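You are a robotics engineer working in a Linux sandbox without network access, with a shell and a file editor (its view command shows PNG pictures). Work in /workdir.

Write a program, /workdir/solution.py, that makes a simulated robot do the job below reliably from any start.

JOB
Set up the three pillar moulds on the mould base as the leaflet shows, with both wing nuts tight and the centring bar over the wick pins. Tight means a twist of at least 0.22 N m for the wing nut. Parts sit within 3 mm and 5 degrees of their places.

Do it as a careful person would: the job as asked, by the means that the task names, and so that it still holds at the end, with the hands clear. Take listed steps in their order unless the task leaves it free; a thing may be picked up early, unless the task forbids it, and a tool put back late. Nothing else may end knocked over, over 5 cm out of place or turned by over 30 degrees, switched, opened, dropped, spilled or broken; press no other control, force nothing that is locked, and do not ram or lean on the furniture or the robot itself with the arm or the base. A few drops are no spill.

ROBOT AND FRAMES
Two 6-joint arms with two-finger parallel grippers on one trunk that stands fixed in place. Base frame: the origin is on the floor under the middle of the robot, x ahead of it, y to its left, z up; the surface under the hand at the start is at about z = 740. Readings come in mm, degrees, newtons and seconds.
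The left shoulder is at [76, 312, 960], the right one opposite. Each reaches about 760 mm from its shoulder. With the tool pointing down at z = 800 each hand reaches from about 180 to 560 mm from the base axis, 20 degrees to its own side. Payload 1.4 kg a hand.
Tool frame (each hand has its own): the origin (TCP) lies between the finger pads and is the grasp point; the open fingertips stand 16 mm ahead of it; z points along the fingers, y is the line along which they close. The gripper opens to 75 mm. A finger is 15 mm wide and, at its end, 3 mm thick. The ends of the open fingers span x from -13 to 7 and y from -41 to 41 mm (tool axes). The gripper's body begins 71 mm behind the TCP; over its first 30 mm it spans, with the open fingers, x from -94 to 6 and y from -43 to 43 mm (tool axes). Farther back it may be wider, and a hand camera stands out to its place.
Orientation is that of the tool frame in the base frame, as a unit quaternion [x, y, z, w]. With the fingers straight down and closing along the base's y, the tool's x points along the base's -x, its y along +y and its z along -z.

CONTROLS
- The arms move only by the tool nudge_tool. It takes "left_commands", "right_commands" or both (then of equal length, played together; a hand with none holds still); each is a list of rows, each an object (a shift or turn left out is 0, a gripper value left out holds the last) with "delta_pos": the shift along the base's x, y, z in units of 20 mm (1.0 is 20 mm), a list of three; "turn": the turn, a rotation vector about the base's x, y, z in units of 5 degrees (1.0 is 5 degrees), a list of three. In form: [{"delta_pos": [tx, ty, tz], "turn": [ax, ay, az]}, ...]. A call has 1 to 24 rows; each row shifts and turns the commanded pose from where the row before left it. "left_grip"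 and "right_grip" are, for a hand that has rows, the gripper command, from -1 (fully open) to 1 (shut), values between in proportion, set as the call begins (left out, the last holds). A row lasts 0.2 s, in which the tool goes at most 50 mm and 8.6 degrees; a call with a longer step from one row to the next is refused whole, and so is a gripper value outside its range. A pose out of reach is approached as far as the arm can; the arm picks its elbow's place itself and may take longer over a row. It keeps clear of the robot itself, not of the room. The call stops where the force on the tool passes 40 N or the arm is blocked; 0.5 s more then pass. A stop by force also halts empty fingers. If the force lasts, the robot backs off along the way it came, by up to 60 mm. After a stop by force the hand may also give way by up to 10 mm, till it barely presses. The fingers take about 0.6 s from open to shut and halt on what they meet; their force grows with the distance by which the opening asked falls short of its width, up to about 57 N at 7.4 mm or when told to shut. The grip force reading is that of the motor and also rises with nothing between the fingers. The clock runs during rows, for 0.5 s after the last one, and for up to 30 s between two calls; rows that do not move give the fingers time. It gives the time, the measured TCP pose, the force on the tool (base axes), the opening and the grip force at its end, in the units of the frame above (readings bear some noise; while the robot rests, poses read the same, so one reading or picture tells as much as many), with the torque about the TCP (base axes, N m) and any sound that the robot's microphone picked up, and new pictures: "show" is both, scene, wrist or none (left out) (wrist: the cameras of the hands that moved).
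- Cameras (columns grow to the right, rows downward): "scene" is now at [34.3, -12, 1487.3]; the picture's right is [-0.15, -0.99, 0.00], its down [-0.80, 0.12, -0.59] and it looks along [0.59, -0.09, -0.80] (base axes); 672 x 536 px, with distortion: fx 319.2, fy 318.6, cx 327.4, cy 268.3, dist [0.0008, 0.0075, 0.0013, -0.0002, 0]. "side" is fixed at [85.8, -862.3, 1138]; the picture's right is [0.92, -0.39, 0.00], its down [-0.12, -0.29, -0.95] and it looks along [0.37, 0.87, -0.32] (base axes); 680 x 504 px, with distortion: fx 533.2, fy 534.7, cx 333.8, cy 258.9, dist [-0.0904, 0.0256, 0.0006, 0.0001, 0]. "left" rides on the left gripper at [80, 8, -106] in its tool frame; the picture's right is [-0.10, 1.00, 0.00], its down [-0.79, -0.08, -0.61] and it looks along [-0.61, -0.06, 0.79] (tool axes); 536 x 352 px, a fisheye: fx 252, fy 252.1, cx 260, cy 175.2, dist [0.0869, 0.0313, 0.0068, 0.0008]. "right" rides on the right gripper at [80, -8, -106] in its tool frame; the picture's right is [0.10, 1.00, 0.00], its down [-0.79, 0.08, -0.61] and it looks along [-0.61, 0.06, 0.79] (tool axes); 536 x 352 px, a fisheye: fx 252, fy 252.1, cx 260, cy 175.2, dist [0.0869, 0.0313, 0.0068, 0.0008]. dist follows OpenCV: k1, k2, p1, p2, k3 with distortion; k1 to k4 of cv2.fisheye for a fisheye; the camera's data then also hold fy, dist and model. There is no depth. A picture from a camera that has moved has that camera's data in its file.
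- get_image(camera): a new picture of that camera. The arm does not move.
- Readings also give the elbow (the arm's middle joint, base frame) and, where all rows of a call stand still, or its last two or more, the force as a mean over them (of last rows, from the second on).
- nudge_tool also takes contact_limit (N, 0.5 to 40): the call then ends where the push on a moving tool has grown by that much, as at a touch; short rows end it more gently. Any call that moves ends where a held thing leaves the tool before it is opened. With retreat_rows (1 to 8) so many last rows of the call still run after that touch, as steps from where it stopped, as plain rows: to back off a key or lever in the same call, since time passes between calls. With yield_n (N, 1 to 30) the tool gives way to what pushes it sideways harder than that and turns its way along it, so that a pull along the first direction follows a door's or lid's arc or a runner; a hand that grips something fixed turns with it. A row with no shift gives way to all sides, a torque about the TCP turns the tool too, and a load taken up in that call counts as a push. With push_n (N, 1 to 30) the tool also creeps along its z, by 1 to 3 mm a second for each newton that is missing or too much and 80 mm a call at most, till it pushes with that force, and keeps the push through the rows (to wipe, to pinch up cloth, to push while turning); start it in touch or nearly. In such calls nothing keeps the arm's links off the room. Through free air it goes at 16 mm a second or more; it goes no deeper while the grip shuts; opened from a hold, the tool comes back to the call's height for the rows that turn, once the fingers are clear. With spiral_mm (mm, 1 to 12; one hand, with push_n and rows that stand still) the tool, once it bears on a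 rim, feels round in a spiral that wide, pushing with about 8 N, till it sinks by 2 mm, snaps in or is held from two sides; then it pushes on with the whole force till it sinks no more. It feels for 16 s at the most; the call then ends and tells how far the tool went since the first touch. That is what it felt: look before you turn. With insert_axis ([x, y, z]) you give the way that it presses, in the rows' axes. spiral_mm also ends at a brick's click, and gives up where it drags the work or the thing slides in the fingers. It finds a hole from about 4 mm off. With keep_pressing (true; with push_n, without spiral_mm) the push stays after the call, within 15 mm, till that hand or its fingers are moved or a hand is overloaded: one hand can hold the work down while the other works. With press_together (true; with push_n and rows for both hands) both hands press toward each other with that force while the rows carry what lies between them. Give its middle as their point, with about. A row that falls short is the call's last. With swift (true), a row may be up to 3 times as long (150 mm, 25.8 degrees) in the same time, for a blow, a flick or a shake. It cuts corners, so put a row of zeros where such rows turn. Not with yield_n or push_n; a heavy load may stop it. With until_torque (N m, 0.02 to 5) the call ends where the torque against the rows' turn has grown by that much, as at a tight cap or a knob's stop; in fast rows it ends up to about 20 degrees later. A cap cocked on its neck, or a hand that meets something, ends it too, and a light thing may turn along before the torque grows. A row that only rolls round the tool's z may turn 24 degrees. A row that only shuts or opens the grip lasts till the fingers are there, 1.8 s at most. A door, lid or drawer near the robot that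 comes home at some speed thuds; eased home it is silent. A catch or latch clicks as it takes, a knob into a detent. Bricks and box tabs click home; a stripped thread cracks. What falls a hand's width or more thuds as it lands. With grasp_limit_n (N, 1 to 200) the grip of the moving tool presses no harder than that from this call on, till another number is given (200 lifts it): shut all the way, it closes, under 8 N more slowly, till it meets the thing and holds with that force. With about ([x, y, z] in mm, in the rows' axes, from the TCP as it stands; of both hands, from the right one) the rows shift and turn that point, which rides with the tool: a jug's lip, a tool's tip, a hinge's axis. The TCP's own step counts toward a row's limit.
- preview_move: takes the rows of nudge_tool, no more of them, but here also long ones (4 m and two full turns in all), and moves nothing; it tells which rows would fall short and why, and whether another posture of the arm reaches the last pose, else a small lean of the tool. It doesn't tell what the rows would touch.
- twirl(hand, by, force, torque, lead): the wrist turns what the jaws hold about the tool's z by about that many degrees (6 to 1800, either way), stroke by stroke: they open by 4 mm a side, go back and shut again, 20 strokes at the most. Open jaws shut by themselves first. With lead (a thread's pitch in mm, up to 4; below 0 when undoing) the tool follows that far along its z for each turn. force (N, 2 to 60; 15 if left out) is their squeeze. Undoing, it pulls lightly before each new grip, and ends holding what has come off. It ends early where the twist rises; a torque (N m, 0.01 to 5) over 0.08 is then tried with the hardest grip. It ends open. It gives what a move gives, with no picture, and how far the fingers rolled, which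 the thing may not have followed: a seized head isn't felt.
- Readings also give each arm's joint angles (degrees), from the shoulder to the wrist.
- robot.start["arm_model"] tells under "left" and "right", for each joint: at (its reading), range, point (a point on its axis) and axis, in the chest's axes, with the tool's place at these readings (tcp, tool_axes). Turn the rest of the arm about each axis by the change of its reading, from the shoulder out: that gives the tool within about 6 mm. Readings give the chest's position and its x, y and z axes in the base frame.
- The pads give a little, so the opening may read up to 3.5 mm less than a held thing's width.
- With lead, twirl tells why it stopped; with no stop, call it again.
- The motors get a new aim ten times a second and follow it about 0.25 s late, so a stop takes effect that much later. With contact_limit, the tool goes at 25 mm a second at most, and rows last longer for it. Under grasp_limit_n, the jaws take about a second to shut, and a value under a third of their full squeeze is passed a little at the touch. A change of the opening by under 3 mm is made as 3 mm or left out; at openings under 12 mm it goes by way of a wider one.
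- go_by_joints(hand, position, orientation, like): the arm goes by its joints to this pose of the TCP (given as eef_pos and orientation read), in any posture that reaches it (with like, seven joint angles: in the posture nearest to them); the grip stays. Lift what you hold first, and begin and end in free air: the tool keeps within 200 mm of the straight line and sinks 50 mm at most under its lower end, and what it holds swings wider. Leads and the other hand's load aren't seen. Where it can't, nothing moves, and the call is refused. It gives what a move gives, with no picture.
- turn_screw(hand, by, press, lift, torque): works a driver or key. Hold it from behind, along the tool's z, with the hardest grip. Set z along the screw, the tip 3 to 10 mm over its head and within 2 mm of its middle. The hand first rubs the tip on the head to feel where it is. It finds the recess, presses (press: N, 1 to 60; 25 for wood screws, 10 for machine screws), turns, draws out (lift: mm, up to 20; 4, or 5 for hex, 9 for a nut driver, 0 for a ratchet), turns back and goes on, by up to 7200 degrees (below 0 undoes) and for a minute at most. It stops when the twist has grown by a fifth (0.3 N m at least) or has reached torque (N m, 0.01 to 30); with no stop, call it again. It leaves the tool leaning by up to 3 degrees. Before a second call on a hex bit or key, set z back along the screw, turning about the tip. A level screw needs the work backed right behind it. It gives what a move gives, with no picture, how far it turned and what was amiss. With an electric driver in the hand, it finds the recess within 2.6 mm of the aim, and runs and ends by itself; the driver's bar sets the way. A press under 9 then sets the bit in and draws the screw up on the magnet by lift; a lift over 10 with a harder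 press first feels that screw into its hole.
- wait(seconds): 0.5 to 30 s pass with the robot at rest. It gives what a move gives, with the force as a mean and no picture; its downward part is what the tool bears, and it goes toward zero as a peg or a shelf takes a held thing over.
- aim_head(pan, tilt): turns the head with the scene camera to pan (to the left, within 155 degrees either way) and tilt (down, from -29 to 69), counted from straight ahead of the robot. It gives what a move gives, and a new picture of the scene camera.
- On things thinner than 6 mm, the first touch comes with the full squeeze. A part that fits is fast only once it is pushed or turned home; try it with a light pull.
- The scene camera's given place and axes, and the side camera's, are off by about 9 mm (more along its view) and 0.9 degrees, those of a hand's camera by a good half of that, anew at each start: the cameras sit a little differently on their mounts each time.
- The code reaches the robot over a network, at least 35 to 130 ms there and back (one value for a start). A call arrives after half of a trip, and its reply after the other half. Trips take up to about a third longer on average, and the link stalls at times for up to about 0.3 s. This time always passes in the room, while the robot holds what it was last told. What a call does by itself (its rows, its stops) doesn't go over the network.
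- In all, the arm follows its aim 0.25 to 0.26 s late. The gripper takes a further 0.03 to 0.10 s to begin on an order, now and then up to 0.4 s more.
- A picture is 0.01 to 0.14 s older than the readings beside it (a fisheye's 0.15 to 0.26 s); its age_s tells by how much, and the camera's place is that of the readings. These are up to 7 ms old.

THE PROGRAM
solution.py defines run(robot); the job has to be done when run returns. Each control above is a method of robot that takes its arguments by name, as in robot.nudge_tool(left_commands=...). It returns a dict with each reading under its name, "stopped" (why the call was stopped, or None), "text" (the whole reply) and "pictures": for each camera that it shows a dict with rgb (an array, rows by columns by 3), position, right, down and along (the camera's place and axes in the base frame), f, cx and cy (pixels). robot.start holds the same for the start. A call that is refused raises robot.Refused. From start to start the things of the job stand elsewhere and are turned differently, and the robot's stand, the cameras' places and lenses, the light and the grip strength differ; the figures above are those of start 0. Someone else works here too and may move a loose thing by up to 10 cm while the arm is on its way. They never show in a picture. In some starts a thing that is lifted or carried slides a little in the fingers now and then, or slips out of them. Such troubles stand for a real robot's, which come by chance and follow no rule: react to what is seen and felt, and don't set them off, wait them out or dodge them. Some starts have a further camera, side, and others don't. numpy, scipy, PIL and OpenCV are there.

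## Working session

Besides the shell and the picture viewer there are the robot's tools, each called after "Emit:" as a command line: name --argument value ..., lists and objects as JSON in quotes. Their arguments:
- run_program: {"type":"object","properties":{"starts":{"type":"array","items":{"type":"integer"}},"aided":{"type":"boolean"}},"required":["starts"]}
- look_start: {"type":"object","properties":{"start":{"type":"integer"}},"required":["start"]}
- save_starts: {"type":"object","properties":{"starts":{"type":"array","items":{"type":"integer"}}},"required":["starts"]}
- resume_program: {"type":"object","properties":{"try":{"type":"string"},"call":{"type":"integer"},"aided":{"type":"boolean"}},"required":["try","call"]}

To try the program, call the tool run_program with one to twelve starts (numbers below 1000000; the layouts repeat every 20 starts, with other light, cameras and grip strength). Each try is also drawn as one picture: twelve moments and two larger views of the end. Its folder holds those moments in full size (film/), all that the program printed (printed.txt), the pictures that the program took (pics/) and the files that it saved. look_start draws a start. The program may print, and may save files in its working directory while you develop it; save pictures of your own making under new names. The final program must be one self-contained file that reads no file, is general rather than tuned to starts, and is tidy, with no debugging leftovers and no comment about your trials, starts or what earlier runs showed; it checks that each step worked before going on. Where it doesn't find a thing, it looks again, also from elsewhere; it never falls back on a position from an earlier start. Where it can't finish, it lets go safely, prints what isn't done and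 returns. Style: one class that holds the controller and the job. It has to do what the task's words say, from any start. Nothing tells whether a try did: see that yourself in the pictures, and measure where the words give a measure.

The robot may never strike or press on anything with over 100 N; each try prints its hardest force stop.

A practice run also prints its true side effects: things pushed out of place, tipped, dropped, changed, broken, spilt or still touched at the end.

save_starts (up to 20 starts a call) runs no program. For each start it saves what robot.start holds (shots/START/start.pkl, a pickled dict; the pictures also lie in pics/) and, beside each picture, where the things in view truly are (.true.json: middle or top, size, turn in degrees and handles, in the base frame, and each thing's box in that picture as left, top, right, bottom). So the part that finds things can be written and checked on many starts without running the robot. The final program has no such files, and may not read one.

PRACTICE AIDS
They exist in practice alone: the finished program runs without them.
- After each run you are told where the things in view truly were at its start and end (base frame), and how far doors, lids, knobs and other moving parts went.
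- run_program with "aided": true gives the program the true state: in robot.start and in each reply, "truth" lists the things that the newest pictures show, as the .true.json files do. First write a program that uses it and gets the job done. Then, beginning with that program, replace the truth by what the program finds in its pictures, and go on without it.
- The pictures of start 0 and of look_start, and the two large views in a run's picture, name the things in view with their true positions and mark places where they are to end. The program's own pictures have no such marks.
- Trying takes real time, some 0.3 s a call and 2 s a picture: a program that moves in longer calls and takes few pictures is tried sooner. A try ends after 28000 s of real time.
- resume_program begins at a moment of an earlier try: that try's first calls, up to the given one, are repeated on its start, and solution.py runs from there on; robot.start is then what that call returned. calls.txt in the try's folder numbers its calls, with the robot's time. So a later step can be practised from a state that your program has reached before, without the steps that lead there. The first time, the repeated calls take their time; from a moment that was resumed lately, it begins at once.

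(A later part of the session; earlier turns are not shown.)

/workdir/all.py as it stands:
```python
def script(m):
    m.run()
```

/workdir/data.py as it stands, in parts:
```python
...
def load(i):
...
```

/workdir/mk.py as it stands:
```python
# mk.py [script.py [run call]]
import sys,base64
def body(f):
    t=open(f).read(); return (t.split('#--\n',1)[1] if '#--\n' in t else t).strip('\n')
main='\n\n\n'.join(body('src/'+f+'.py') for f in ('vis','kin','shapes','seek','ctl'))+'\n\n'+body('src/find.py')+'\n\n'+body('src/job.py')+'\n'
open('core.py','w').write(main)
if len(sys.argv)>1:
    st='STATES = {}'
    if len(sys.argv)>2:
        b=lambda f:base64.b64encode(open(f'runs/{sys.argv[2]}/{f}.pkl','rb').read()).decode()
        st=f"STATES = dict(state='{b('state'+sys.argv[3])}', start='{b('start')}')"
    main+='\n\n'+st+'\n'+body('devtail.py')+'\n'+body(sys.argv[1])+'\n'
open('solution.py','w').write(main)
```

Emit:
run_program --starts '[302,305,306,307,310,311,312,313,316,317]'

```text
start 302: the program ran to its end; ended at 2198 s after 1341 calls; force stops 0; side effects: none; picture: runs/050_start302/film.png
truly, at the start (base frame, mm): mould base middle [405.0, -63.0, 798.0], turned 175.0 degrees; small seal middle [604.0, 41.0, 753.0], turned 16.0 degrees; wick pin middle [579.0, 220.0, 814.0], turned -97.0 degrees; small mould tube middle [410.0, 168.0, 789.0], turned 95.0 degrees; medium seal middle [486.0, 59.0, 755.0], turned 59.0 degrees; wick pin middle [571.0, 151.0, 814.0], turned -97.0 degrees; medium mould tube middle [526.0, 252.0, 789.0], turned -80.0 degrees; large seal middle [418.0, 268.0, 755.0], turned 134.0 degrees; wick pin middle [562.0, 82.0, 814.0], turned -97.0 degrees; large mould tube middle [528.0, 168.0,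 789.0], turned -113.0 degrees; clamp plate middle [463.0, -416.0, 761.0], turned 1.0 degrees; centring bar middle [462.0, -561.0, 751.0], turned 87.0 degrees; wing nut middle [405.0, -272.0, 749.0], turned 4.0 degrees; wing nut middle [538.0, -348.0, 755.0], turned -99.0 degrees; seal board middle [480.0, 163.0, 755.0], turned -97.0 degrees; clamp board middle [462.0, -390.0, 749.0], turned -89.0 degrees
truly, at the end (base frame, mm): mould base middle [405.0, -63.0, 798.0], turned 175.0 degrees; small seal middle [464.0, -68.0, 765.0], turned -16.0 degrees; wick pin middle [344.0, -59.0, 808.0], turned -126.0 degrees; small mould tube middle [464.0, -67.0, 803.0], turned 79.0 degrees; medium seal middle [404.0, -63.0, 765.0], turned 49.0 degrees; wick pin middle [404.0, -63.0, 808.0], turned -68.0 degrees; medium mould tube middle [404.0, -63.0, 803.0], turned -120.0 degrees; large seal middle [345.0, -58.0, 765.0], turned 100.0 degrees; wick pin middle [464.0, -68.0, 808.0], turned -102.0 degrees; large mould tube middle [345.0, -58.0, 803.0], turned -103.0 degrees; clamp plate middle [404.0, -64.0, 846.0], turned 175.0 degrees; centring bar middle [403.0, -63.0, 855.0], turned 175.0 degrees; wing nut middle [510.0, -72.0, 859.0], turned 81.0 degrees; wing nut middle [299.0, -54.0, 859.0], turned 121.0 degrees; clamp board middle [462.0, -390.0, 749.0], turned -89.0 degrees; seal board middle [480.0, 164.0, 755.0], turned -97.0 degrees
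The moulds are set up.

start 305: the program ran to its end; ended at 2077 s after 1251 calls; force stops 0; side effects: none; picture: runs/050_start305/film.png
truly, at the start (base frame, mm): mould base middle [396.0, -34.0, 798.0], turned 171.0 degrees; small seal middle [269.0, 131.0, 752.0], turned -115.0 degrees; wick pin middle [507.0, 268.0, 814.0], turned -91.0 degrees; small mould tube middle [582.0, 165.0, 777.0], turned 180.0 degrees; medium seal middle [407.0, 88.0, 754.0], turned -89.0 degrees; wick pin middle [506.0, 198.0, 814.0], turned -91.0 degrees; medium mould tube middle [462.0, 263.0, 789.0], turned 99.0 degrees; large seal middle [353.0, 329.0, 752.0], turned -178.0 degrees; wick pin middle [503.0, 129.0, 814.0], turned -91.0 degrees; large mould tube middle [290.0, 210.0, 789.0], turned 174.0 degrees; clamp plate middle [410.0, -371.0, 761.0], turned 0.0 degrees; centring bar middle [419.0, -509.0, 751.0], turned -107.0 degrees; wing nut middle [393.0, -303.0, 755.0], turned -48.0 degrees; wing nut middle [558.0, -261.0, 750.0], turned -87.0 degrees; black bag middle [140.0, 815.0, 949.0], its own corners [[8.0, 620.0, 948.0], [272.0, 620.0, 951.0], [272.0, 1020.0, 948.0], [8.0, 1020.0, 948.0]], 100% lying open; seal board middle [414.0, 202.0, 755.0], turned -91.0 degrees
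truly, at the end (base frame, mm): mould base middle [396.0, -34.0, 798.0], turned 171.0 degrees; small seal middle [455.0, -43.0, 765.0], turned 149.0 degrees; wick pin middle [337.0, -24.0, 808.0], turned -76.0 degrees; small mould tube middle [455.0, -42.0, 803.0], turned 81.0 degrees; medium seal middle [396.0, -34.0, 765.0], turned -85.0 degrees; wick pin middle [396.0, -34.0, 808.0], turned -143.0 degrees; medium mould tube middle [396.0, -33.0, 803.0], turned 49.0 degrees; large seal middle [337.0, -24.0, 765.0], turned 83.0 degrees; wick pin middle [455.0, -44.0, 808.0], turned -124.0 degrees; large mould tube middle [337.0, -23.0, 803.0], turned 72.0 degrees; clamp plate middle [396.0, -34.0, 846.0], turned 170.0 degrees; centring bar middle [396.0, -34.0, 855.0], turned -9.0 degrees; wing nut middle [501.0, -51.0, 859.0], turned 74.0 degrees; wing nut middle [291.0, -17.0, 859.0], turned -76.0 degrees; seal board middle [414.0, 201.0, 755.0], turned -91.0 degrees; clamp board middle [410.0, -345.0, 749.0], turned -90.0 degrees
The moulds are set up.

start 306: the program ran to its end; ended at 2798 s after 1625 calls; force stops 0; side effects: none; picture: runs/050_start306/film.png
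truly, at the start (base frame, mm): mould base middle [517.0, -85.0, 798.0], turned 100.0 degrees; small seal middle [383.0, 153.0, 752.0], turned -20.0 degrees; wick pin middle [599.0, 289.0, 814.0], turned -82.0 degrees; small mould tube middle [532.0, 152.0, 789.0], turned 14.0 degrees; medium seal middle [456.0, 126.0, 755.0], turned -82.0 degrees; wick pin middle [609.0, 220.0, 814.0], turned -82.0 degrees; medium mould tube middle [514.0, 302.0, 789.0], turned 91.0 degrees; large seal middle [388.0, 251.0, 755.0], turned -114.0 degrees; wick pin middle [617.0, 151.0, 814.0], turned -82.0 degrees; large mould tube middle [560.0, 218.0, 789.0], turned -63.0 degrees; clamp plate middle [494.0, -367.0, 761.0], turned 1.0 degrees; centring bar middle [480.0, -490.0, 751.0], turned 34.0 degrees; wing nut middle [377.0, -303.0, 755.0], turned -64.0 degrees; wing nut middle [367.0, -249.0, 754.0], turned -165.0 degrees; black bag middle [240.0, 815.0, 949.0], its own corners [[108.0, 620.0, 948.0], [372.0, 620.0, 951.0], [372.0, 1020.0, 948.0], [108.0, 1020.0, 948.0]], 100% lying open; candle pack middle [-40.0, 709.0, 973.0], turned -1.0 degrees
truly, at the end (base frame, mm): mould base middle [518.0, -85.0, 798.0], turned 100.0 degrees; small seal middle [528.0, -144.0, 765.0], turned -160.0 degrees; wick pin middle [507.0, -25.0, 808.0], turned -120.0 degrees; small mould tube middle [529.0, -144.0, 803.0], turned -10.0 degrees; medium seal middle [518.0, -85.0, 766.0], turned -58.0 degrees; wick pin middle [518.0, -85.0, 808.0], turned -86.0 degrees; medium mould tube middle [518.0, -84.0, 803.0], turned 144.0 degrees; large seal middle [508.0, -25.0, 765.0], turned -75.0 degrees; wick pin middle [528.0, -143.0, 808.0], turned -126.0 degrees; large mould tube middle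 [508.0, -25.0, 803.0], turned -87.0 degrees; clamp plate middle [518.0, -85.0, 846.0], turned 100.0 degrees; centring bar middle [517.0, -85.0, 855.0], turned 101.0 degrees; wing nut middle [499.0, 20.0, 859.0], turned 70.0 degrees; wing nut middle [536.0, -189.0, 859.0], turned 53.0 degrees; seal board middle [518.0, 209.0, 755.0], turned -82.0 degrees
centring bar: it does not go over the pins
The moulds are set up.

start 307: the program ran to its end; ended at 2408 s after 1395 calls; force stops 0; side effects: none; picture: runs/050_start307/film.png
truly, at the start (base frame, mm): mould base middle [376.0, -114.0, 798.0], turned -149.0 degrees; small seal middle [497.0, 216.0, 753.0], turned -98.0 degrees; wick pin middle [451.0, 224.0, 814.0], turned -90.0 degrees; small mould tube middle [279.0, -17.0, 757.0], turned -180.0 degrees; medium seal middle [498.0, 91.0, 753.0], turned -96.0 degrees; wick pin middle [451.0, 154.0, 814.0], turned -90.0 degrees; medium mould tube middle [376.0, 334.0, 761.0], turned 176.0 degrees; large seal middle [281.0, 152.0, 755.0], turned 91.0 degrees; wick pin middle [451.0, 85.0, 814.0], turned -90.0 degrees; large mould tube middle [367.0, 195.0, 789.0], turned 89.0 degrees; clamp plate middle [360.0, -421.0, 761.0], turned 0.0 degrees; centring bar middle [404.0, -539.0, 752.0], turned 94.0 degrees; wing nut middle [287.0, -341.0, 755.0], turned -5.0 degrees; wing nut middle [406.0, -290.0, 755.0], turned 45.0 degrees; black bag middle [90.0, 766.0, 949.0], its own corners [[-42.0, 570.0, 948.0], [221.0, 570.0, 951.0], [221.0, 970.0, 948.0], [-42.0, 970.0, 948.0]], 100% lying open; clamp board middle [360.0, -395.0, 749.0], turned -90.0 degrees
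truly, at the end (base frame, mm): mould base middle [376.0, -114.0, 798.0], turned -149.0 degrees; small seal middle [427.0, -82.0, 766.0], turned -56.0 degrees; wick pin middle [428.0, -82.0, 808.0], turned -137.0 degrees; small mould tube middle [427.0, -82.0, 803.0], turned -36.0 degrees; medium seal middle [376.0, -114.0, 765.0], turned -135.0 degrees; wick pin middle [376.0, -114.0, 808.0], turned -175.0 degrees; medium mould tube middle [376.0, -113.0, 803.0], turned -51.0 degrees; large seal middle [325.0, -145.0, 765.0], turned 167.0 degrees; wick pin middle [325.0, -145.0, 808.0], turned -89.0 degrees; large mould tube middle [325.0, -145.0, 803.0], turned 99.0 degrees; clamp plate middle [377.0, -113.0, 846.0], turned -148.0 degrees; centring bar middle [377.0, -113.0, 855.0], turned 31.0 degrees; wing nut middle [467.0, -59.0, 859.0], turned -83.0 degrees; wing nut middle [285.0, -169.0, 859.0], turned 106.0 degrees; clamp board middle [360.0, -395.0, 749.0], turned -90.0 degrees; seal board middle [360.0, 155.0, 755.0], turned -90.0 degrees
wing nut: it slipped out of the fingers
wing nut: it is not where it was
wing nut: things are not where they were
centring bar: no grasp is in reach
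centring bar: no grasp is in reach
centring bar: no grasp is in reach
centring bar: no grasp is in reach
centring bar: no grasp is in reach
centring bar: no grasp is in reach
centring bar: no grasp is in reach
centring bar: no grasp is in reach
centring bar: no grasp is in reach
centring bar: no grasp is in reach
The moulds are set up.

start 310: the program ran to its end; ended at 2339 s after 1313 calls; force stops 0; side effects: none; picture: runs/050_start310/film.png
truly, at the start (base frame, mm): mould base middle [478.0, -157.0, 798.0], turned -70.0 degrees; small seal middle [447.0, 160.0, 755.0], turned 77.0 degrees; wick pin middle [601.0, 174.0, 814.0], turned -90.0 degrees; small mould tube middle [480.0, 94.0, 789.0], turned -143.0 degrees; medium seal middle [366.0, 184.0, 752.0], turned -101.0 degrees; wick pin middle [601.0, 104.0, 814.0], turned -90.0 degrees; medium mould tube middle [466.0, 272.0, 761.0], turned -177.0 degrees; large seal middle [368.0, 105.0, 753.0], turned -13.0 degrees; wick pin middle [601.0, 35.0, 814.0], turned -90.0 degrees; large mould tube middle [698.0, 77.0, 765.0], turned 87.0 degrees; clamp plate middle [510.0, -471.0, 761.0], turned 0.0 degrees; centring bar middle [448.0, -604.0, 746.0], turned 153.0 degrees; wing nut middle [493.0, -350.0, 755.0], turned -150.0 degrees; wing nut middle [614.0, -534.0, 755.0], turned -110.0 degrees; black bag middle [240.0, 716.0, 949.0], its own corners [[108.0, 520.0, 948.0], [371.0, 520.0, 951.0], [371.0, 920.0, 948.0], [108.0, 920.0, 948.0]], 100% lying open; candle pack middle [-40.0, 610.0, 989.0], turned 1.0 degrees
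truly, at the end (base frame, mm): mould base middle [478.0, -157.0, 798.0], turned -70.0 degrees; small seal middle [457.0, -101.0, 765.0], turned 68.0 degrees; wick pin middle [458.0, -100.0, 808.0], turned -143.0 degrees; small mould tube middle [458.0, -100.0, 803.0], turned -166.0 degrees; medium seal middle [477.0, -157.0, 765.0], turned 156.0 degrees; wick pin middle [478.0, -157.0, 808.0], turned -114.0 degrees; medium mould tube middle [478.0, -157.0, 803.0], turned 36.0 degrees; large seal middle [498.0, -213.0, 765.0], turned -161.0 degrees; wick pin middle [498.0, -213.0, 808.0], turned -170.0 degrees; large mould tube middle [497.0, -212.0, 803.0], turned -141.0 degrees; clamp plate middle [478.0, -157.0, 846.0], turned -70.0 degrees; centring bar middle [478.0, -156.0, 855.0], turned -71.0 degrees; wing nut middle [442.0, -57.0, 859.0], turned 113.0 degrees; wing nut middle [513.0, -257.0, 859.0], turned 78.0 degrees; candle pack middle [-40.0, 609.0, 973.0], turned -1.0 degrees; candle pack middle [-40.0, 610.0, 989.0], turned 1.0 degrees
large tube: it is not where it was
large tube: things are not where they were
The moulds are set up.

start 311: the program ran to its end; ended at 2461 s after 1477 calls; force stops 0; side effects: none; picture: runs/050_start311/film.png
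truly, at the start (base frame, mm): mould base middle [427.0, -111.0, 798.0], turned 159.0 degrees; small seal middle [605.0, 146.0, 752.0], turned 25.0 degrees; wick pin middle [551.0, 274.0, 814.0], turned -90.0 degrees; small mould tube middle [647.0, 216.0, 757.0], turned -88.0 degrees; medium seal middle [342.0, 80.0, 752.0], turned -52.0 degrees; wick pin middle [551.0, 204.0, 814.0], turned -90.0 degrees; medium mould tube middle [447.0, 45.0, 761.0], turned -177.0 degrees; large seal middle [370.0, 275.0, 755.0], turned -114.0 degrees; wick pin middle [550.0, 135.0, 814.0], turned -90.0 degrees; large mould tube middle [477.0, 162.0, 789.0], turned 95.0 degrees; clamp plate middle [460.0, -371.0, 761.0], turned 0.0 degrees; centring bar middle [366.0, -447.0, 760.0], turned -178.0 degrees; wing nut middle [404.0, -253.0, 755.0], turned 99.0 degrees; wing nut middle [555.0, -282.0, 755.0], turned -161.0 degrees; clamp board middle [460.0, -345.0, 749.0], turned -90.0 degrees; black bag middle [190.0, 816.0, 949.0], its own corners [[58.0, 620.0, 948.0], [321.0, 620.0, 951.0], [321.0, 1020.0, 948.0], [58.0, 1020.0, 948.0]], 100% lying open
truly, at the end (base frame, mm): mould base middle [428.0, -111.0, 798.0], turned 159.0 degrees; small seal middle [484.0, -132.0, 765.0], turned 28.0 degrees; wick pin middle [371.0, -90.0, 808.0], turned -96.0 degrees; small mould tube middle [484.0, -132.0, 803.0], turned 11.0 degrees; medium seal middle [428.0, -112.0, 765.0], turned -37.0 degrees; wick pin middle [427.0, -112.0, 808.0], turned -108.0 degrees; medium mould tube middle [427.0, -111.0, 803.0], turned -111.0 degrees; large seal middle [371.0, -90.0, 765.0], turned -128.0 degrees; wick pin middle [484.0, -133.0, 808.0], turned -88.0 degrees; large mould tube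 middle [371.0, -89.0, 803.0], turned 69.0 degrees; clamp plate middle [428.0, -111.0, 846.0], turned 159.0 degrees; centring bar middle [427.0, -112.0, 855.0], turned 159.0 degrees; wing nut middle [527.0, -148.0, 859.0], turned 71.0 degrees; wing nut middle [328.0, -74.0, 859.0], turned 127.0 degrees; seal board middle [460.0, 205.0, 755.0], turned -90.0 degrees; clamp board middle [461.0, -344.0, 749.0], turned -90.0 degrees
The moulds are set up.

start 312: the program ran to its end; ended at 2338 s after 1372 calls; force stops 0; side effects: none; picture: runs/050_start312/film.png
truly, at the start (base frame, mm): mould base middle [482.0, -173.0, 798.0], turned 16.0 degrees; small seal middle [448.0, 230.0, 752.0], turned 133.0 degrees; wick pin middle [557.0, 169.0, 814.0], turned -93.0 degrees; small mould tube middle [414.0, 108.0, 789.0], turned 171.0 degrees; medium seal middle [331.0, 67.0, 755.0], turned 146.0 degrees; wick pin middle [553.0, 99.0, 814.0], turned -93.0 degrees; medium mould tube middle [665.0, 138.0, 761.0], turned 103.0 degrees; large seal middle [364.0, 193.0, 755.0], turned 38.0 degrees; wick pin middle [548.0, 30.0, 814.0], turned -93.0 degrees; large mould tube middle [474.0, 103.0, 789.0], turned -93.0 degrees; clamp plate middle [460.0, -471.0, 761.0], turned 0.0 degrees; centring bar middle [420.0, -614.0, 746.0], turned -161.0 degrees; wing nut middle [372.0, -347.0, 755.0], turned -79.0 degrees; wing nut middle [604.0, -365.0, 746.0], turned -78.0 degrees; black bag middle [190.0, 716.0, 949.0], its own corners [[58.0, 520.0, 948.0], [321.0, 520.0, 951.0], [321.0, 920.0, 948.0], [58.0, 920.0, 948.0]], 100% lying open; candle pack middle [-90.0, 610.0, 989.0], turned 1.0 degrees
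truly, at the end (base frame, mm): mould base middle [482.0, -173.0, 798.0], turned 16.0 degrees; small seal middle [425.0, -189.0, 765.0], turned 15.0 degrees; wick pin middle [540.0, -158.0, 809.0], turned -135.0 degrees; small mould tube middle [425.0, -189.0, 803.0], turned 157.0 degrees; medium seal middle [483.0, -173.0, 765.0], turned 102.0 degrees; wick pin middle [482.0, -173.0, 808.0], turned -94.0 degrees; medium mould tube middle [482.0, -173.0, 803.0], turned -65.0 degrees; large seal middle [539.0, -158.0, 765.0], turned 88.0 degrees; wick pin middle [424.0, -189.0, 808.0], turned -177.0 degrees; large mould tube middle [539.0, -158.0, 803.0], turned -77.0 degrees; clamp plate middle [481.0, -173.0, 846.0], turned 15.0 degrees; centring bar middle [482.0, -174.0, 855.0], turned -164.0 degrees; wing nut middle [380.0, -202.0, 859.0], turned 100.0 degrees; wing nut middle [584.0, -145.0, 859.0], turned -119.0 degrees; candle pack middle [-90.0, 609.0, 973.0], turned -1.0 degrees; candle pack middle [-90.0, 610.0, 989.0], turned 1.0 degrees
medium tube: things are not where they were
The moulds are set up.

start 313: the program ran to its end; ended at 1986 s after 1178 calls; force stops 0; side effects: none; picture: runs/050_start313/film.png
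truly, at the start (base frame, mm): mould base middle [326.0, -75.0, 798.0], turned 59.0 degrees; small seal middle [311.0, 320.0, 755.0], turned -93.0 degrees; wick pin middle [450.0, 307.0, 814.0], turned -87.0 degrees; small mould tube middle [551.0, 275.0, 757.0], turned 93.0 degrees; medium seal middle [244.0, 215.0, 755.0], turned -126.0 degrees; wick pin middle [454.0, 237.0, 814.0], turned -87.0 degrees; medium mould tube middle [399.0, 291.0, 789.0], turned -170.0 degrees; large seal middle [238.0, 299.0, 755.0], turned 114.0 degrees; wick pin middle [457.0, 168.0, 814.0], turned -87.0 degrees; large mould tube middle [360.0, 155.0, 789.0], turned 180.0 degrees; clamp plate middle [360.0, -371.0, 761.0], turned 0.0 degrees; centring bar middle [309.0, -487.0, 751.0], turned 28.0 degrees; wing nut middle [259.0, -278.0, 755.0], turned -28.0 degrees; wing nut middle [429.0, -225.0, 748.0], turned -167.0 degrees; black bag middle [90.0, 815.0, 949.0], its own corners [[-42.0, 620.0, 948.0], [222.0, 620.0, 951.0], [222.0, 1020.0, 948.0], [-42.0, 1020.0, 948.0]], 100% lying open; seal board middle [362.0, 234.0, 755.0], turned -87.0 degrees
truly, at the end (base frame, mm): mould base middle [327.0, -75.0, 798.0], turned 59.0 degrees; small seal middle [295.0, -126.0, 765.0], turned -155.0 degrees; wick pin middle [497.0, -107.0, 757.0], turned 118.0 degrees; small mould tube middle [296.0, -126.0, 803.0], turned 48.0 degrees; medium seal middle [326.0, -76.0, 765.0], turned -112.0 degrees; wick pin middle [327.0, -75.0, 808.0], turned -160.0 degrees; medium mould tube middle [327.0, -76.0, 803.0], turned 112.0 degrees; large seal middle [526.0, -78.0, 769.0], turned -54.0 degrees; wick pin middle [296.0, -126.0, 808.0], turned -99.0 degrees; large mould tube middle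 [489.0, -103.0, 765.0], turned 149.0 degrees; clamp plate middle [327.0, -75.0, 846.0], turned 59.0 degrees; centring bar middle [328.0, -74.0, 855.0], turned 59.0 degrees; wing nut middle [271.0, -166.0, 859.0], turned -67.0 degrees; wing nut middle [382.0, 15.0, 859.0], turned -80.0 degrees; seal board middle [362.0, 233.0, 755.0], turned -87.0 degrees; clamp board middle [361.0, -345.0, 749.0], turned -90.0 degrees
The moulds are set up.

start 316: the program ran to its end; ended at 2125 s after 1232 calls; force stops 0; side effects: none; picture: runs/050_start316/film.png
truly, at the start (base frame, mm): mould base middle [351.0, -32.0, 798.0], turned 103.0 degrees; small seal middle [276.0, 212.0, 754.0], turned 89.0 degrees; wick pin middle [502.0, 324.0, 814.0], turned -90.0 degrees; small mould tube middle [458.0, 410.0, 757.0], turned -177.0 degrees; medium seal middle [276.0, 147.0, 754.0], turned -78.0 degrees; wick pin middle [502.0, 254.0, 814.0], turned -90.0 degrees; medium mould tube middle [407.0, 193.0, 789.0], turned -15.0 degrees; large seal middle [305.0, 370.0, 754.0], turned 118.0 degrees; wick pin middle [501.0, 185.0, 814.0], turned -90.0 degrees; large mould tube middle [605.0, 313.0, 765.0], turned 85.0 degrees; clamp plate middle [410.0, -321.0, 761.0], turned 0.0 degrees; centring bar middle [346.0, -445.0, 746.0], turned 25.0 degrees; wing nut middle [491.0, -243.0, 755.0], turned 65.0 degrees; wing nut middle [483.0, -175.0, 750.0], turned -131.0 degrees; black bag middle [140.0, 865.0, 949.0], its own corners [[8.0, 670.0, 948.0], [272.0, 670.0, 951.0], [272.0, 1070.0, 948.0], [8.0, 1070.0, 948.0]], 100% lying open; clamp board middle [410.0, -295.0, 749.0], turned -90.0 degrees
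truly, at the end (base frame, mm): mould base middle [351.0, -32.0, 798.0], turned 103.0 degrees; small seal middle [364.0, -90.0, 765.0], turned -167.0 degrees; wick pin middle [338.0, 26.0, 808.0], turned -160.0 degrees; small mould tube middle [365.0, -91.0, 803.0], turned 54.0 degrees; medium seal middle [351.0, -32.0, 765.0], turned -4.0 degrees; wick pin middle [351.0, -33.0, 808.0], turned -110.0 degrees; medium mould tube middle [351.0, -33.0, 803.0], turned -49.0 degrees; large seal middle [338.0, 26.0, 765.0], turned 41.0 degrees; wick pin middle [364.0, -91.0, 808.0], turned -89.0 degrees; large mould tube middle [338.0, 27.0, 803.0], turned 153.0 degrees; clamp plate middle [351.0, -33.0, 846.0], turned 103.0 degrees; centring bar middle [351.0, -33.0, 855.0], turned 103.0 degrees; wing nut middle [375.0, -136.0, 859.0], turned -4.0 degrees; wing nut middle [327.0, 71.0, 859.0], turned -63.0 degrees; seal board middle [410.0, 255.0, 755.0], turned -90.0 degrees; clamp board middle [409.0, -298.0, 749.0], turned -91.0 degrees
medium tube: things are not where they were
The moulds are set up.

start 317: the program ran to its end; ended at 2288 s after 1319 calls; force stops 0; side effects: none; picture: runs/050_start317/film.png
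truly, at the start (base frame, mm): mould base middle [481.0, -36.0, 798.0], turned 20.0 degrees; small seal middle [387.0, 225.0, 755.0], turned -68.0 degrees; wick pin middle [551.0, 317.0, 814.0], turned -88.0 degrees; small mould tube middle [503.0, 196.0, 789.0], turned -27.0 degrees; medium seal middle [605.0, 179.0, 753.0], turned 86.0 degrees; wick pin middle [553.0, 247.0, 814.0], turned -88.0 degrees; medium mould tube middle [465.0, 272.0, 789.0], turned -100.0 degrees; large seal middle [387.0, 314.0, 755.0], turned -88.0 degrees; wick pin middle [555.0, 178.0, 814.0], turned -88.0 degrees; large mould tube middle [351.0, 85.0, 765.0], turned -9.0 degrees; clamp plate middle [460.0, -321.0, 761.0], turned 0.0 degrees; centring bar middle [415.0, -473.0, 746.0], turned -131.0 degrees; wing nut middle [407.0, -190.0, 755.0], turned -51.0 degrees; wing nut middle [353.0, -214.0, 755.0], turned 85.0 degrees; seal board middle [462.0, 245.0, 755.0], turned -88.0 degrees; clamp board middle [460.0, -295.0, 749.0], turned -90.0 degrees
truly, at the end (base frame, mm): mould base middle [481.0, -36.0, 798.0], turned 20.0 degrees; small seal middle [425.0, -57.0, 765.0], turned -139.0 degrees; wick pin middle [537.0, -15.0, 808.0], turned -107.0 degrees; small mould tube middle [425.0, -56.0, 803.0], turned -36.0 degrees; medium seal middle [482.0, -37.0, 765.0], turned 72.0 degrees; wick pin middle [482.0, -37.0, 808.0], turned -113.0 degrees; medium mould tube middle [481.0, -36.0, 803.0], turned -42.0 degrees; large seal middle [537.0, -15.0, 765.0], turned -144.0 degrees; wick pin middle [425.0, -57.0, 808.0], turned -173.0 degrees; large mould tube middle [536.0, -15.0, 803.0], turned -99.0 degrees; clamp plate middle [481.0, -37.0, 846.0], turned 21.0 degrees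; centring bar middle [415.0, -473.0, 746.0], turned -131.0 degrees; wing nut middle [581.0, 1.0, 862.0], turned 103.0 degrees; wing nut middle [382.0, -73.0, 859.0], turned 117.0 degrees; seal board middle [462.0, 245.0, 755.0], turned -88.0 degrees; clamp board middle [460.0, -295.0, 749.0], turned -90.0 degrees
wing nut: it has turned in the fingers
wing nut: no grasp is in reach
wing nut: no grasp is in reach
wing nut: no grasp is in reach
wing nut: no grasp is in reach
wing nut: no grasp is in reach
wing nut: no grasp is in reach
wing nut: no grasp is in reach
wing nut: no grasp is in reach
wing nut: no grasp is in reach
wing nut: no grasp is in reach
wing nut: no grasp is in reach
wing nut: no grasp is in reach
wing nut: no grasp is in reach
wing nut: no grasp is in reach
wing nut: no grasp is in reach
Cannot go on: the wing nut could not be set up
Not done: centring bar not in place, wing nut not tight
```

View /workdir/runs/050_start313/film.png

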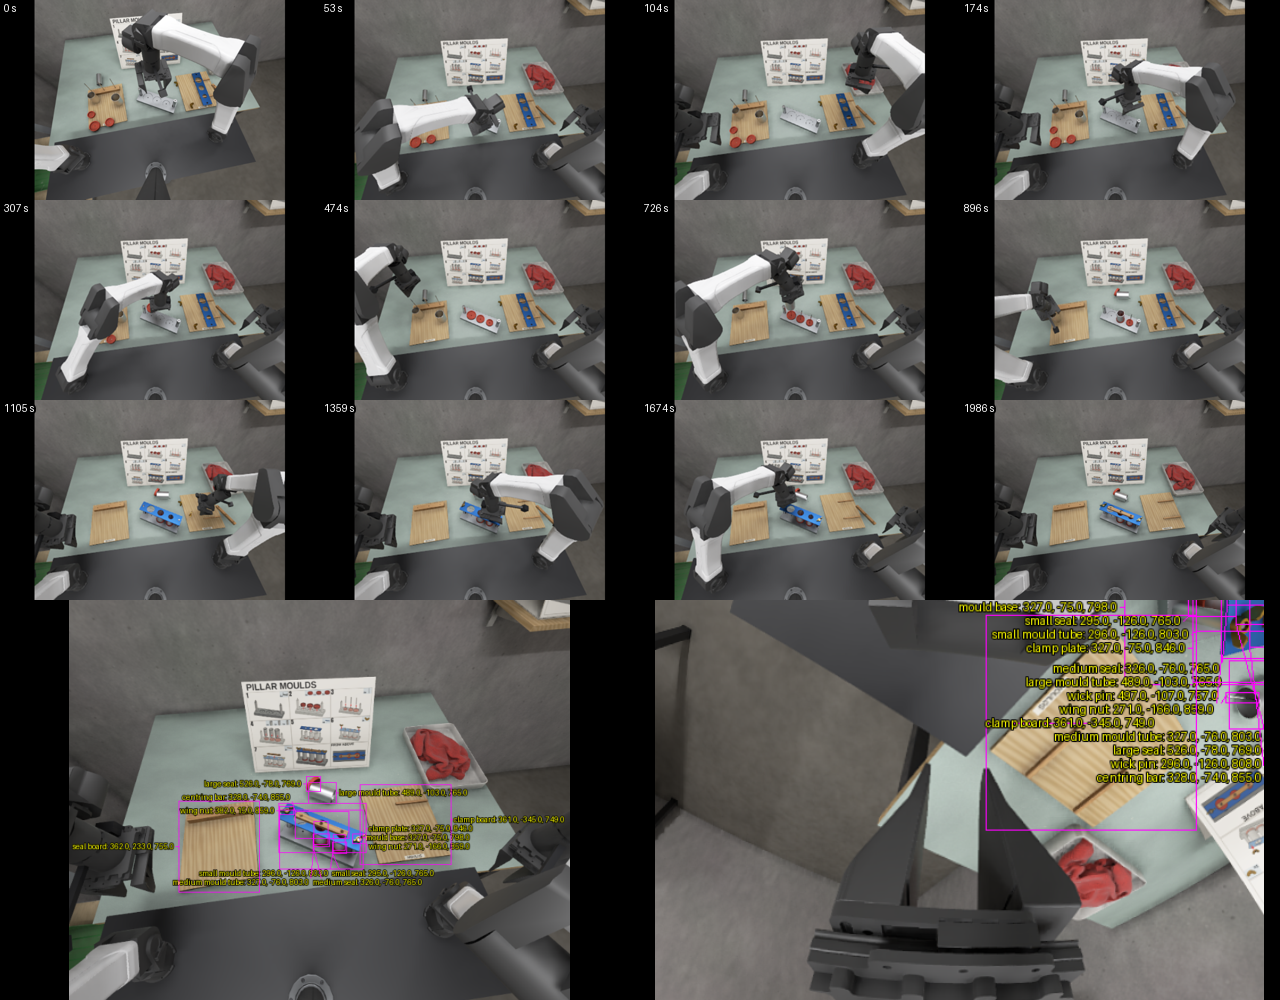

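```bash
cd /workdir; cat pw.py; ls runs/050_start313/pics/*.png | wc -l; head -5 runs/050_start313/calls.txt; ls runs/050_start313/pics | head -20
```

```text
# pw.py run cols size picnum... (file numbers; a-b for ranges)
import sys,glob,os,cv2,numpy as np
run=sys.argv[1]; num=lambda f:int(os.path.basename(f).split('_')[0])
fs=sorted(glob.glob(f'runs/{run}/pics/*.png'),key=num); cols,size=int(sys.argv[2]),int(sys.argv[3]); ims=[]
for a in sys.argv[4:]:
    lo,hi=(map(int,a.split('-')) if '-' in a else (int(a),int(a)))
    for f in fs:
        if lo<=num(f)<=hi:
            im=cv2.resize(cv2.imread(f),(size,int(size*352/536)),interpolation=cv2.INTER_CUBIC); cv2.putText(im,os.path.basename(f)[:-4],(5,18),0,.6,(0,255,255),1); ims.append(im)
while len(ims)%cols: ims.append(ims[0]*0)
cv2.imwrite('v/a.png',np.vstack([np.hstack(ims[i:i+cols]) for i in range(0,len(ims),cols)]))
180
1 2.2 s nudge_tool
2 4.0 s nudge_tool
3 7.7 s nudge_tool
4 8.9 s aim_head
5 18.1 s nudge_tool
000_left.json
000_left.png
000_right.json
000_right.png
000_scene.json
000_scene.png
000_side.json
000_side.png
005_scene.json
005_scene.png
009_left.json
009_left.png
013_left.json
013_left.png
017_left.json
017_left.png
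021_left.json
021_left.png
024_left.json
024_left.png
```

```bash
cd /workdir; python - <<'E'
import glob,os,json
num=lambda f:int(os.path.basename(f).split('_')[0])
fs=sorted((f for f in glob.glob('runs/050_start313/pics/*.png') if num(f)),key=num)
C=[l.split() for l in open('runs/050_start313/calls.txt')]
g=[c for c in C if c[3] in('get_image','aim_head')]
print(len(fs),len(g))
for f,c in zip(fs,g):
    if 640<float(c[1])<900: print(os.path.basename(f),c[:2],[round(x) for x in json.load(open(f[:-3]+'json'))['position']])
E
```

```text
176 176
422_left.png ['378', '640.6'] [350, 230, 946]
433_left.png ['388', '654.9'] [256, -56, 993]
438_left.png ['393', '660.2'] [206, -60, 938]
444_left.png ['399', '666.4'] [212, -62, 932]
459_left.png ['413', '692.7'] [210, -62, 907]
463_left.png ['417', '696.7'] [201, -55, 947]
466_left.png ['420', '703.2'] [289, 257, 950]
469_left.png ['423', '707.9'] [209, 96, 907]
473_left.png ['427', '713.4'] [237, 210, 926]
486_left.png ['439', '731.5'] [371, 94, 1023]
492_left.png ['445', '740.9'] [376, 95, 908]
504_left.png ['457', '760.9'] [371, 95, 893]
509_left.png ['461', '765.5'] [369, 118, 933]
512_left.png ['464', '771.9'] [324, 269, 975]
515_left.png ['467', '777.4'] [371, 452, 908]
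519_left.png ['471', '783.4'] [266, 300, 924]
532_left.png ['484', '802.6'] [311, 42, 1024]
539_left.png ['490', '811.2'] [310, 43, 912]
549_left.png ['500', '824.8'] [310, 45, 897]
553_left.png ['504', '829.0'] [306, 62, 938]
556_left.png ['507', '835.1'] [396, 225, 876]
559_left.png ['510', '839.9'] [489, 382, 910]
563_left.png ['514', '848.3'] [361, 276, 814]
573_left.png ['523', '864.5'] [355, 325, 975]
584_left.png ['534', '882.0'] [257, 256, 946]
587_left.png ['537', '886.7'] [278, 430, 906]
591_left.png ['541', '892.7'] [252, 241, 923]
```

```bash
cd /workdir; python pw.py 050_start313 3 440 463-515
```

```text
(no output)
```

View /workdir/v/a.png

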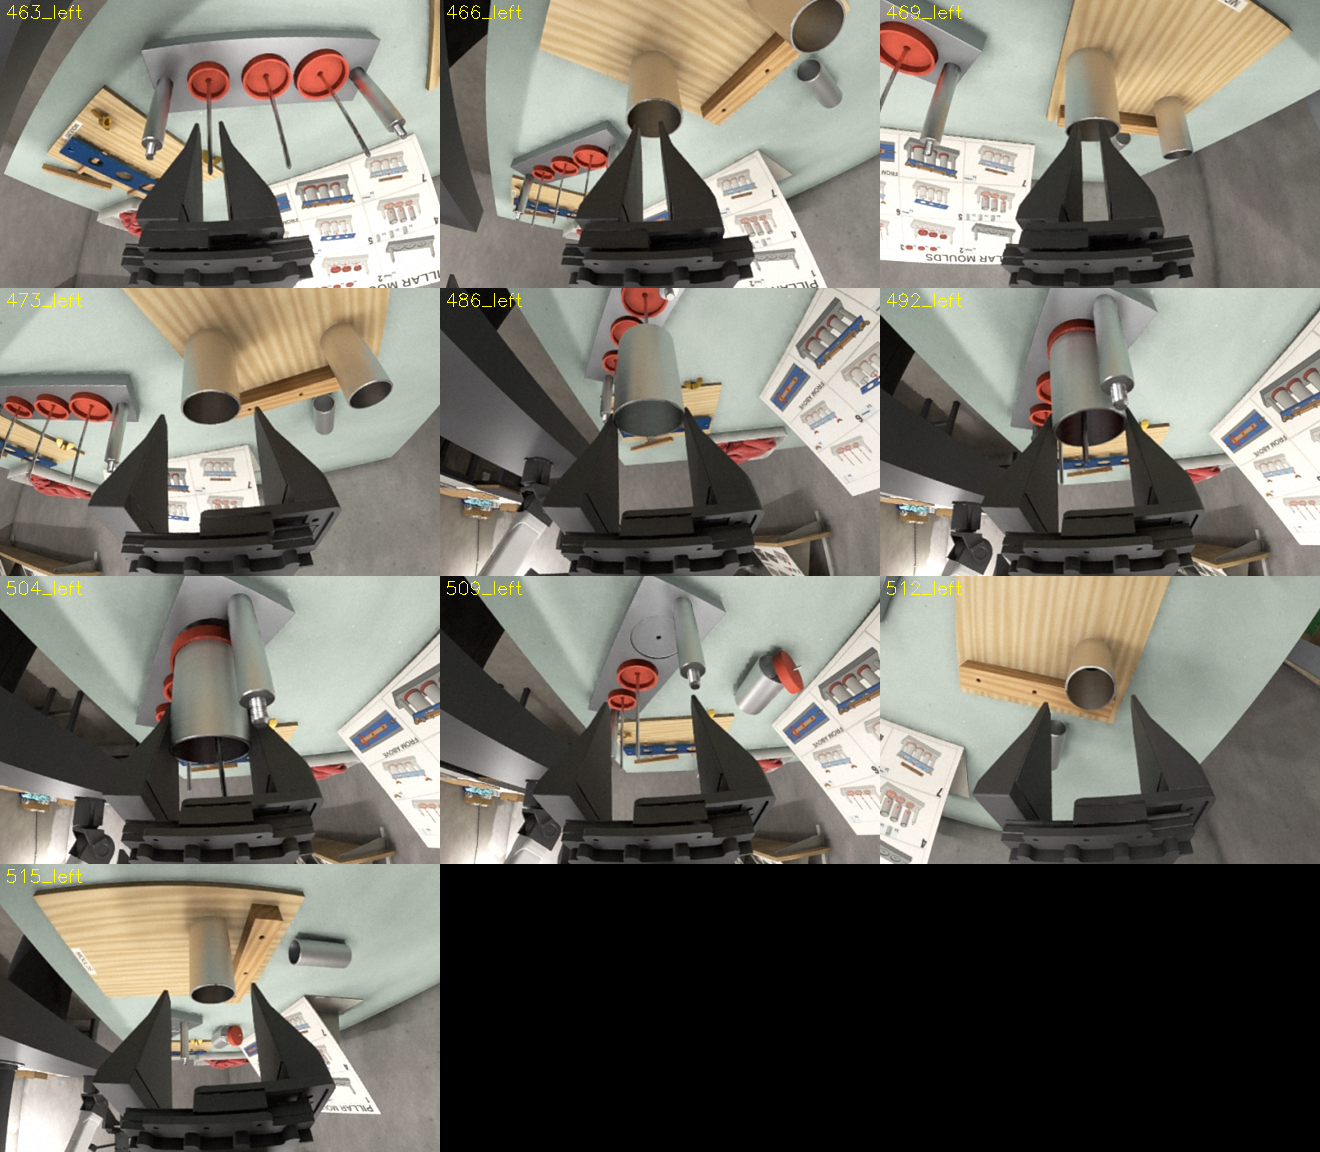

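```bash
cd /workdir; python - <<'E'
import cv2,numpy as np
d='runs/050_start313/pics/'
ims=[cv2.resize(cv2.imread(d+n+'_left.png')[0:260,150:400],None,fx=2.6,fy=2.6,interpolation=cv2.INTER_CUBIC) for n in('492','504')]
cv2.imwrite('v/a.png',np.hstack(ims))
E
sed -n '439,462p' runs/050_start313/calls.txt | tr '\n' ';'; python mk.py all.py
```

```text
439 731.5 s get_image;440 735.7 s nudge_tool;441 737.3 s nudge_tool;442 738.6 s nudge_tool;443 739.8 s nudge_tool;444 740.9 s wait;445 740.9 s get_image;446 742.5 s nudge_tool;447 743.7 s nudge_tool;448 745.3 s nudge_tool;449 746.9 s nudge_tool;450 749.2 s nudge_tool;451 750.8 s nudge_tool;452 752.2 s nudge_tool;453 755.4 s nudge_tool;454 758.5 s nudge_tool;455 759.7 s nudge_tool;456 760.8 s wait;457 760.9 s get_image;458 762.4 s nudge_tool;459 764.4 s nudge_tool;460 765.4 s wait;461 765.5 s get_image;462 770.7 s nudge_tool;
```

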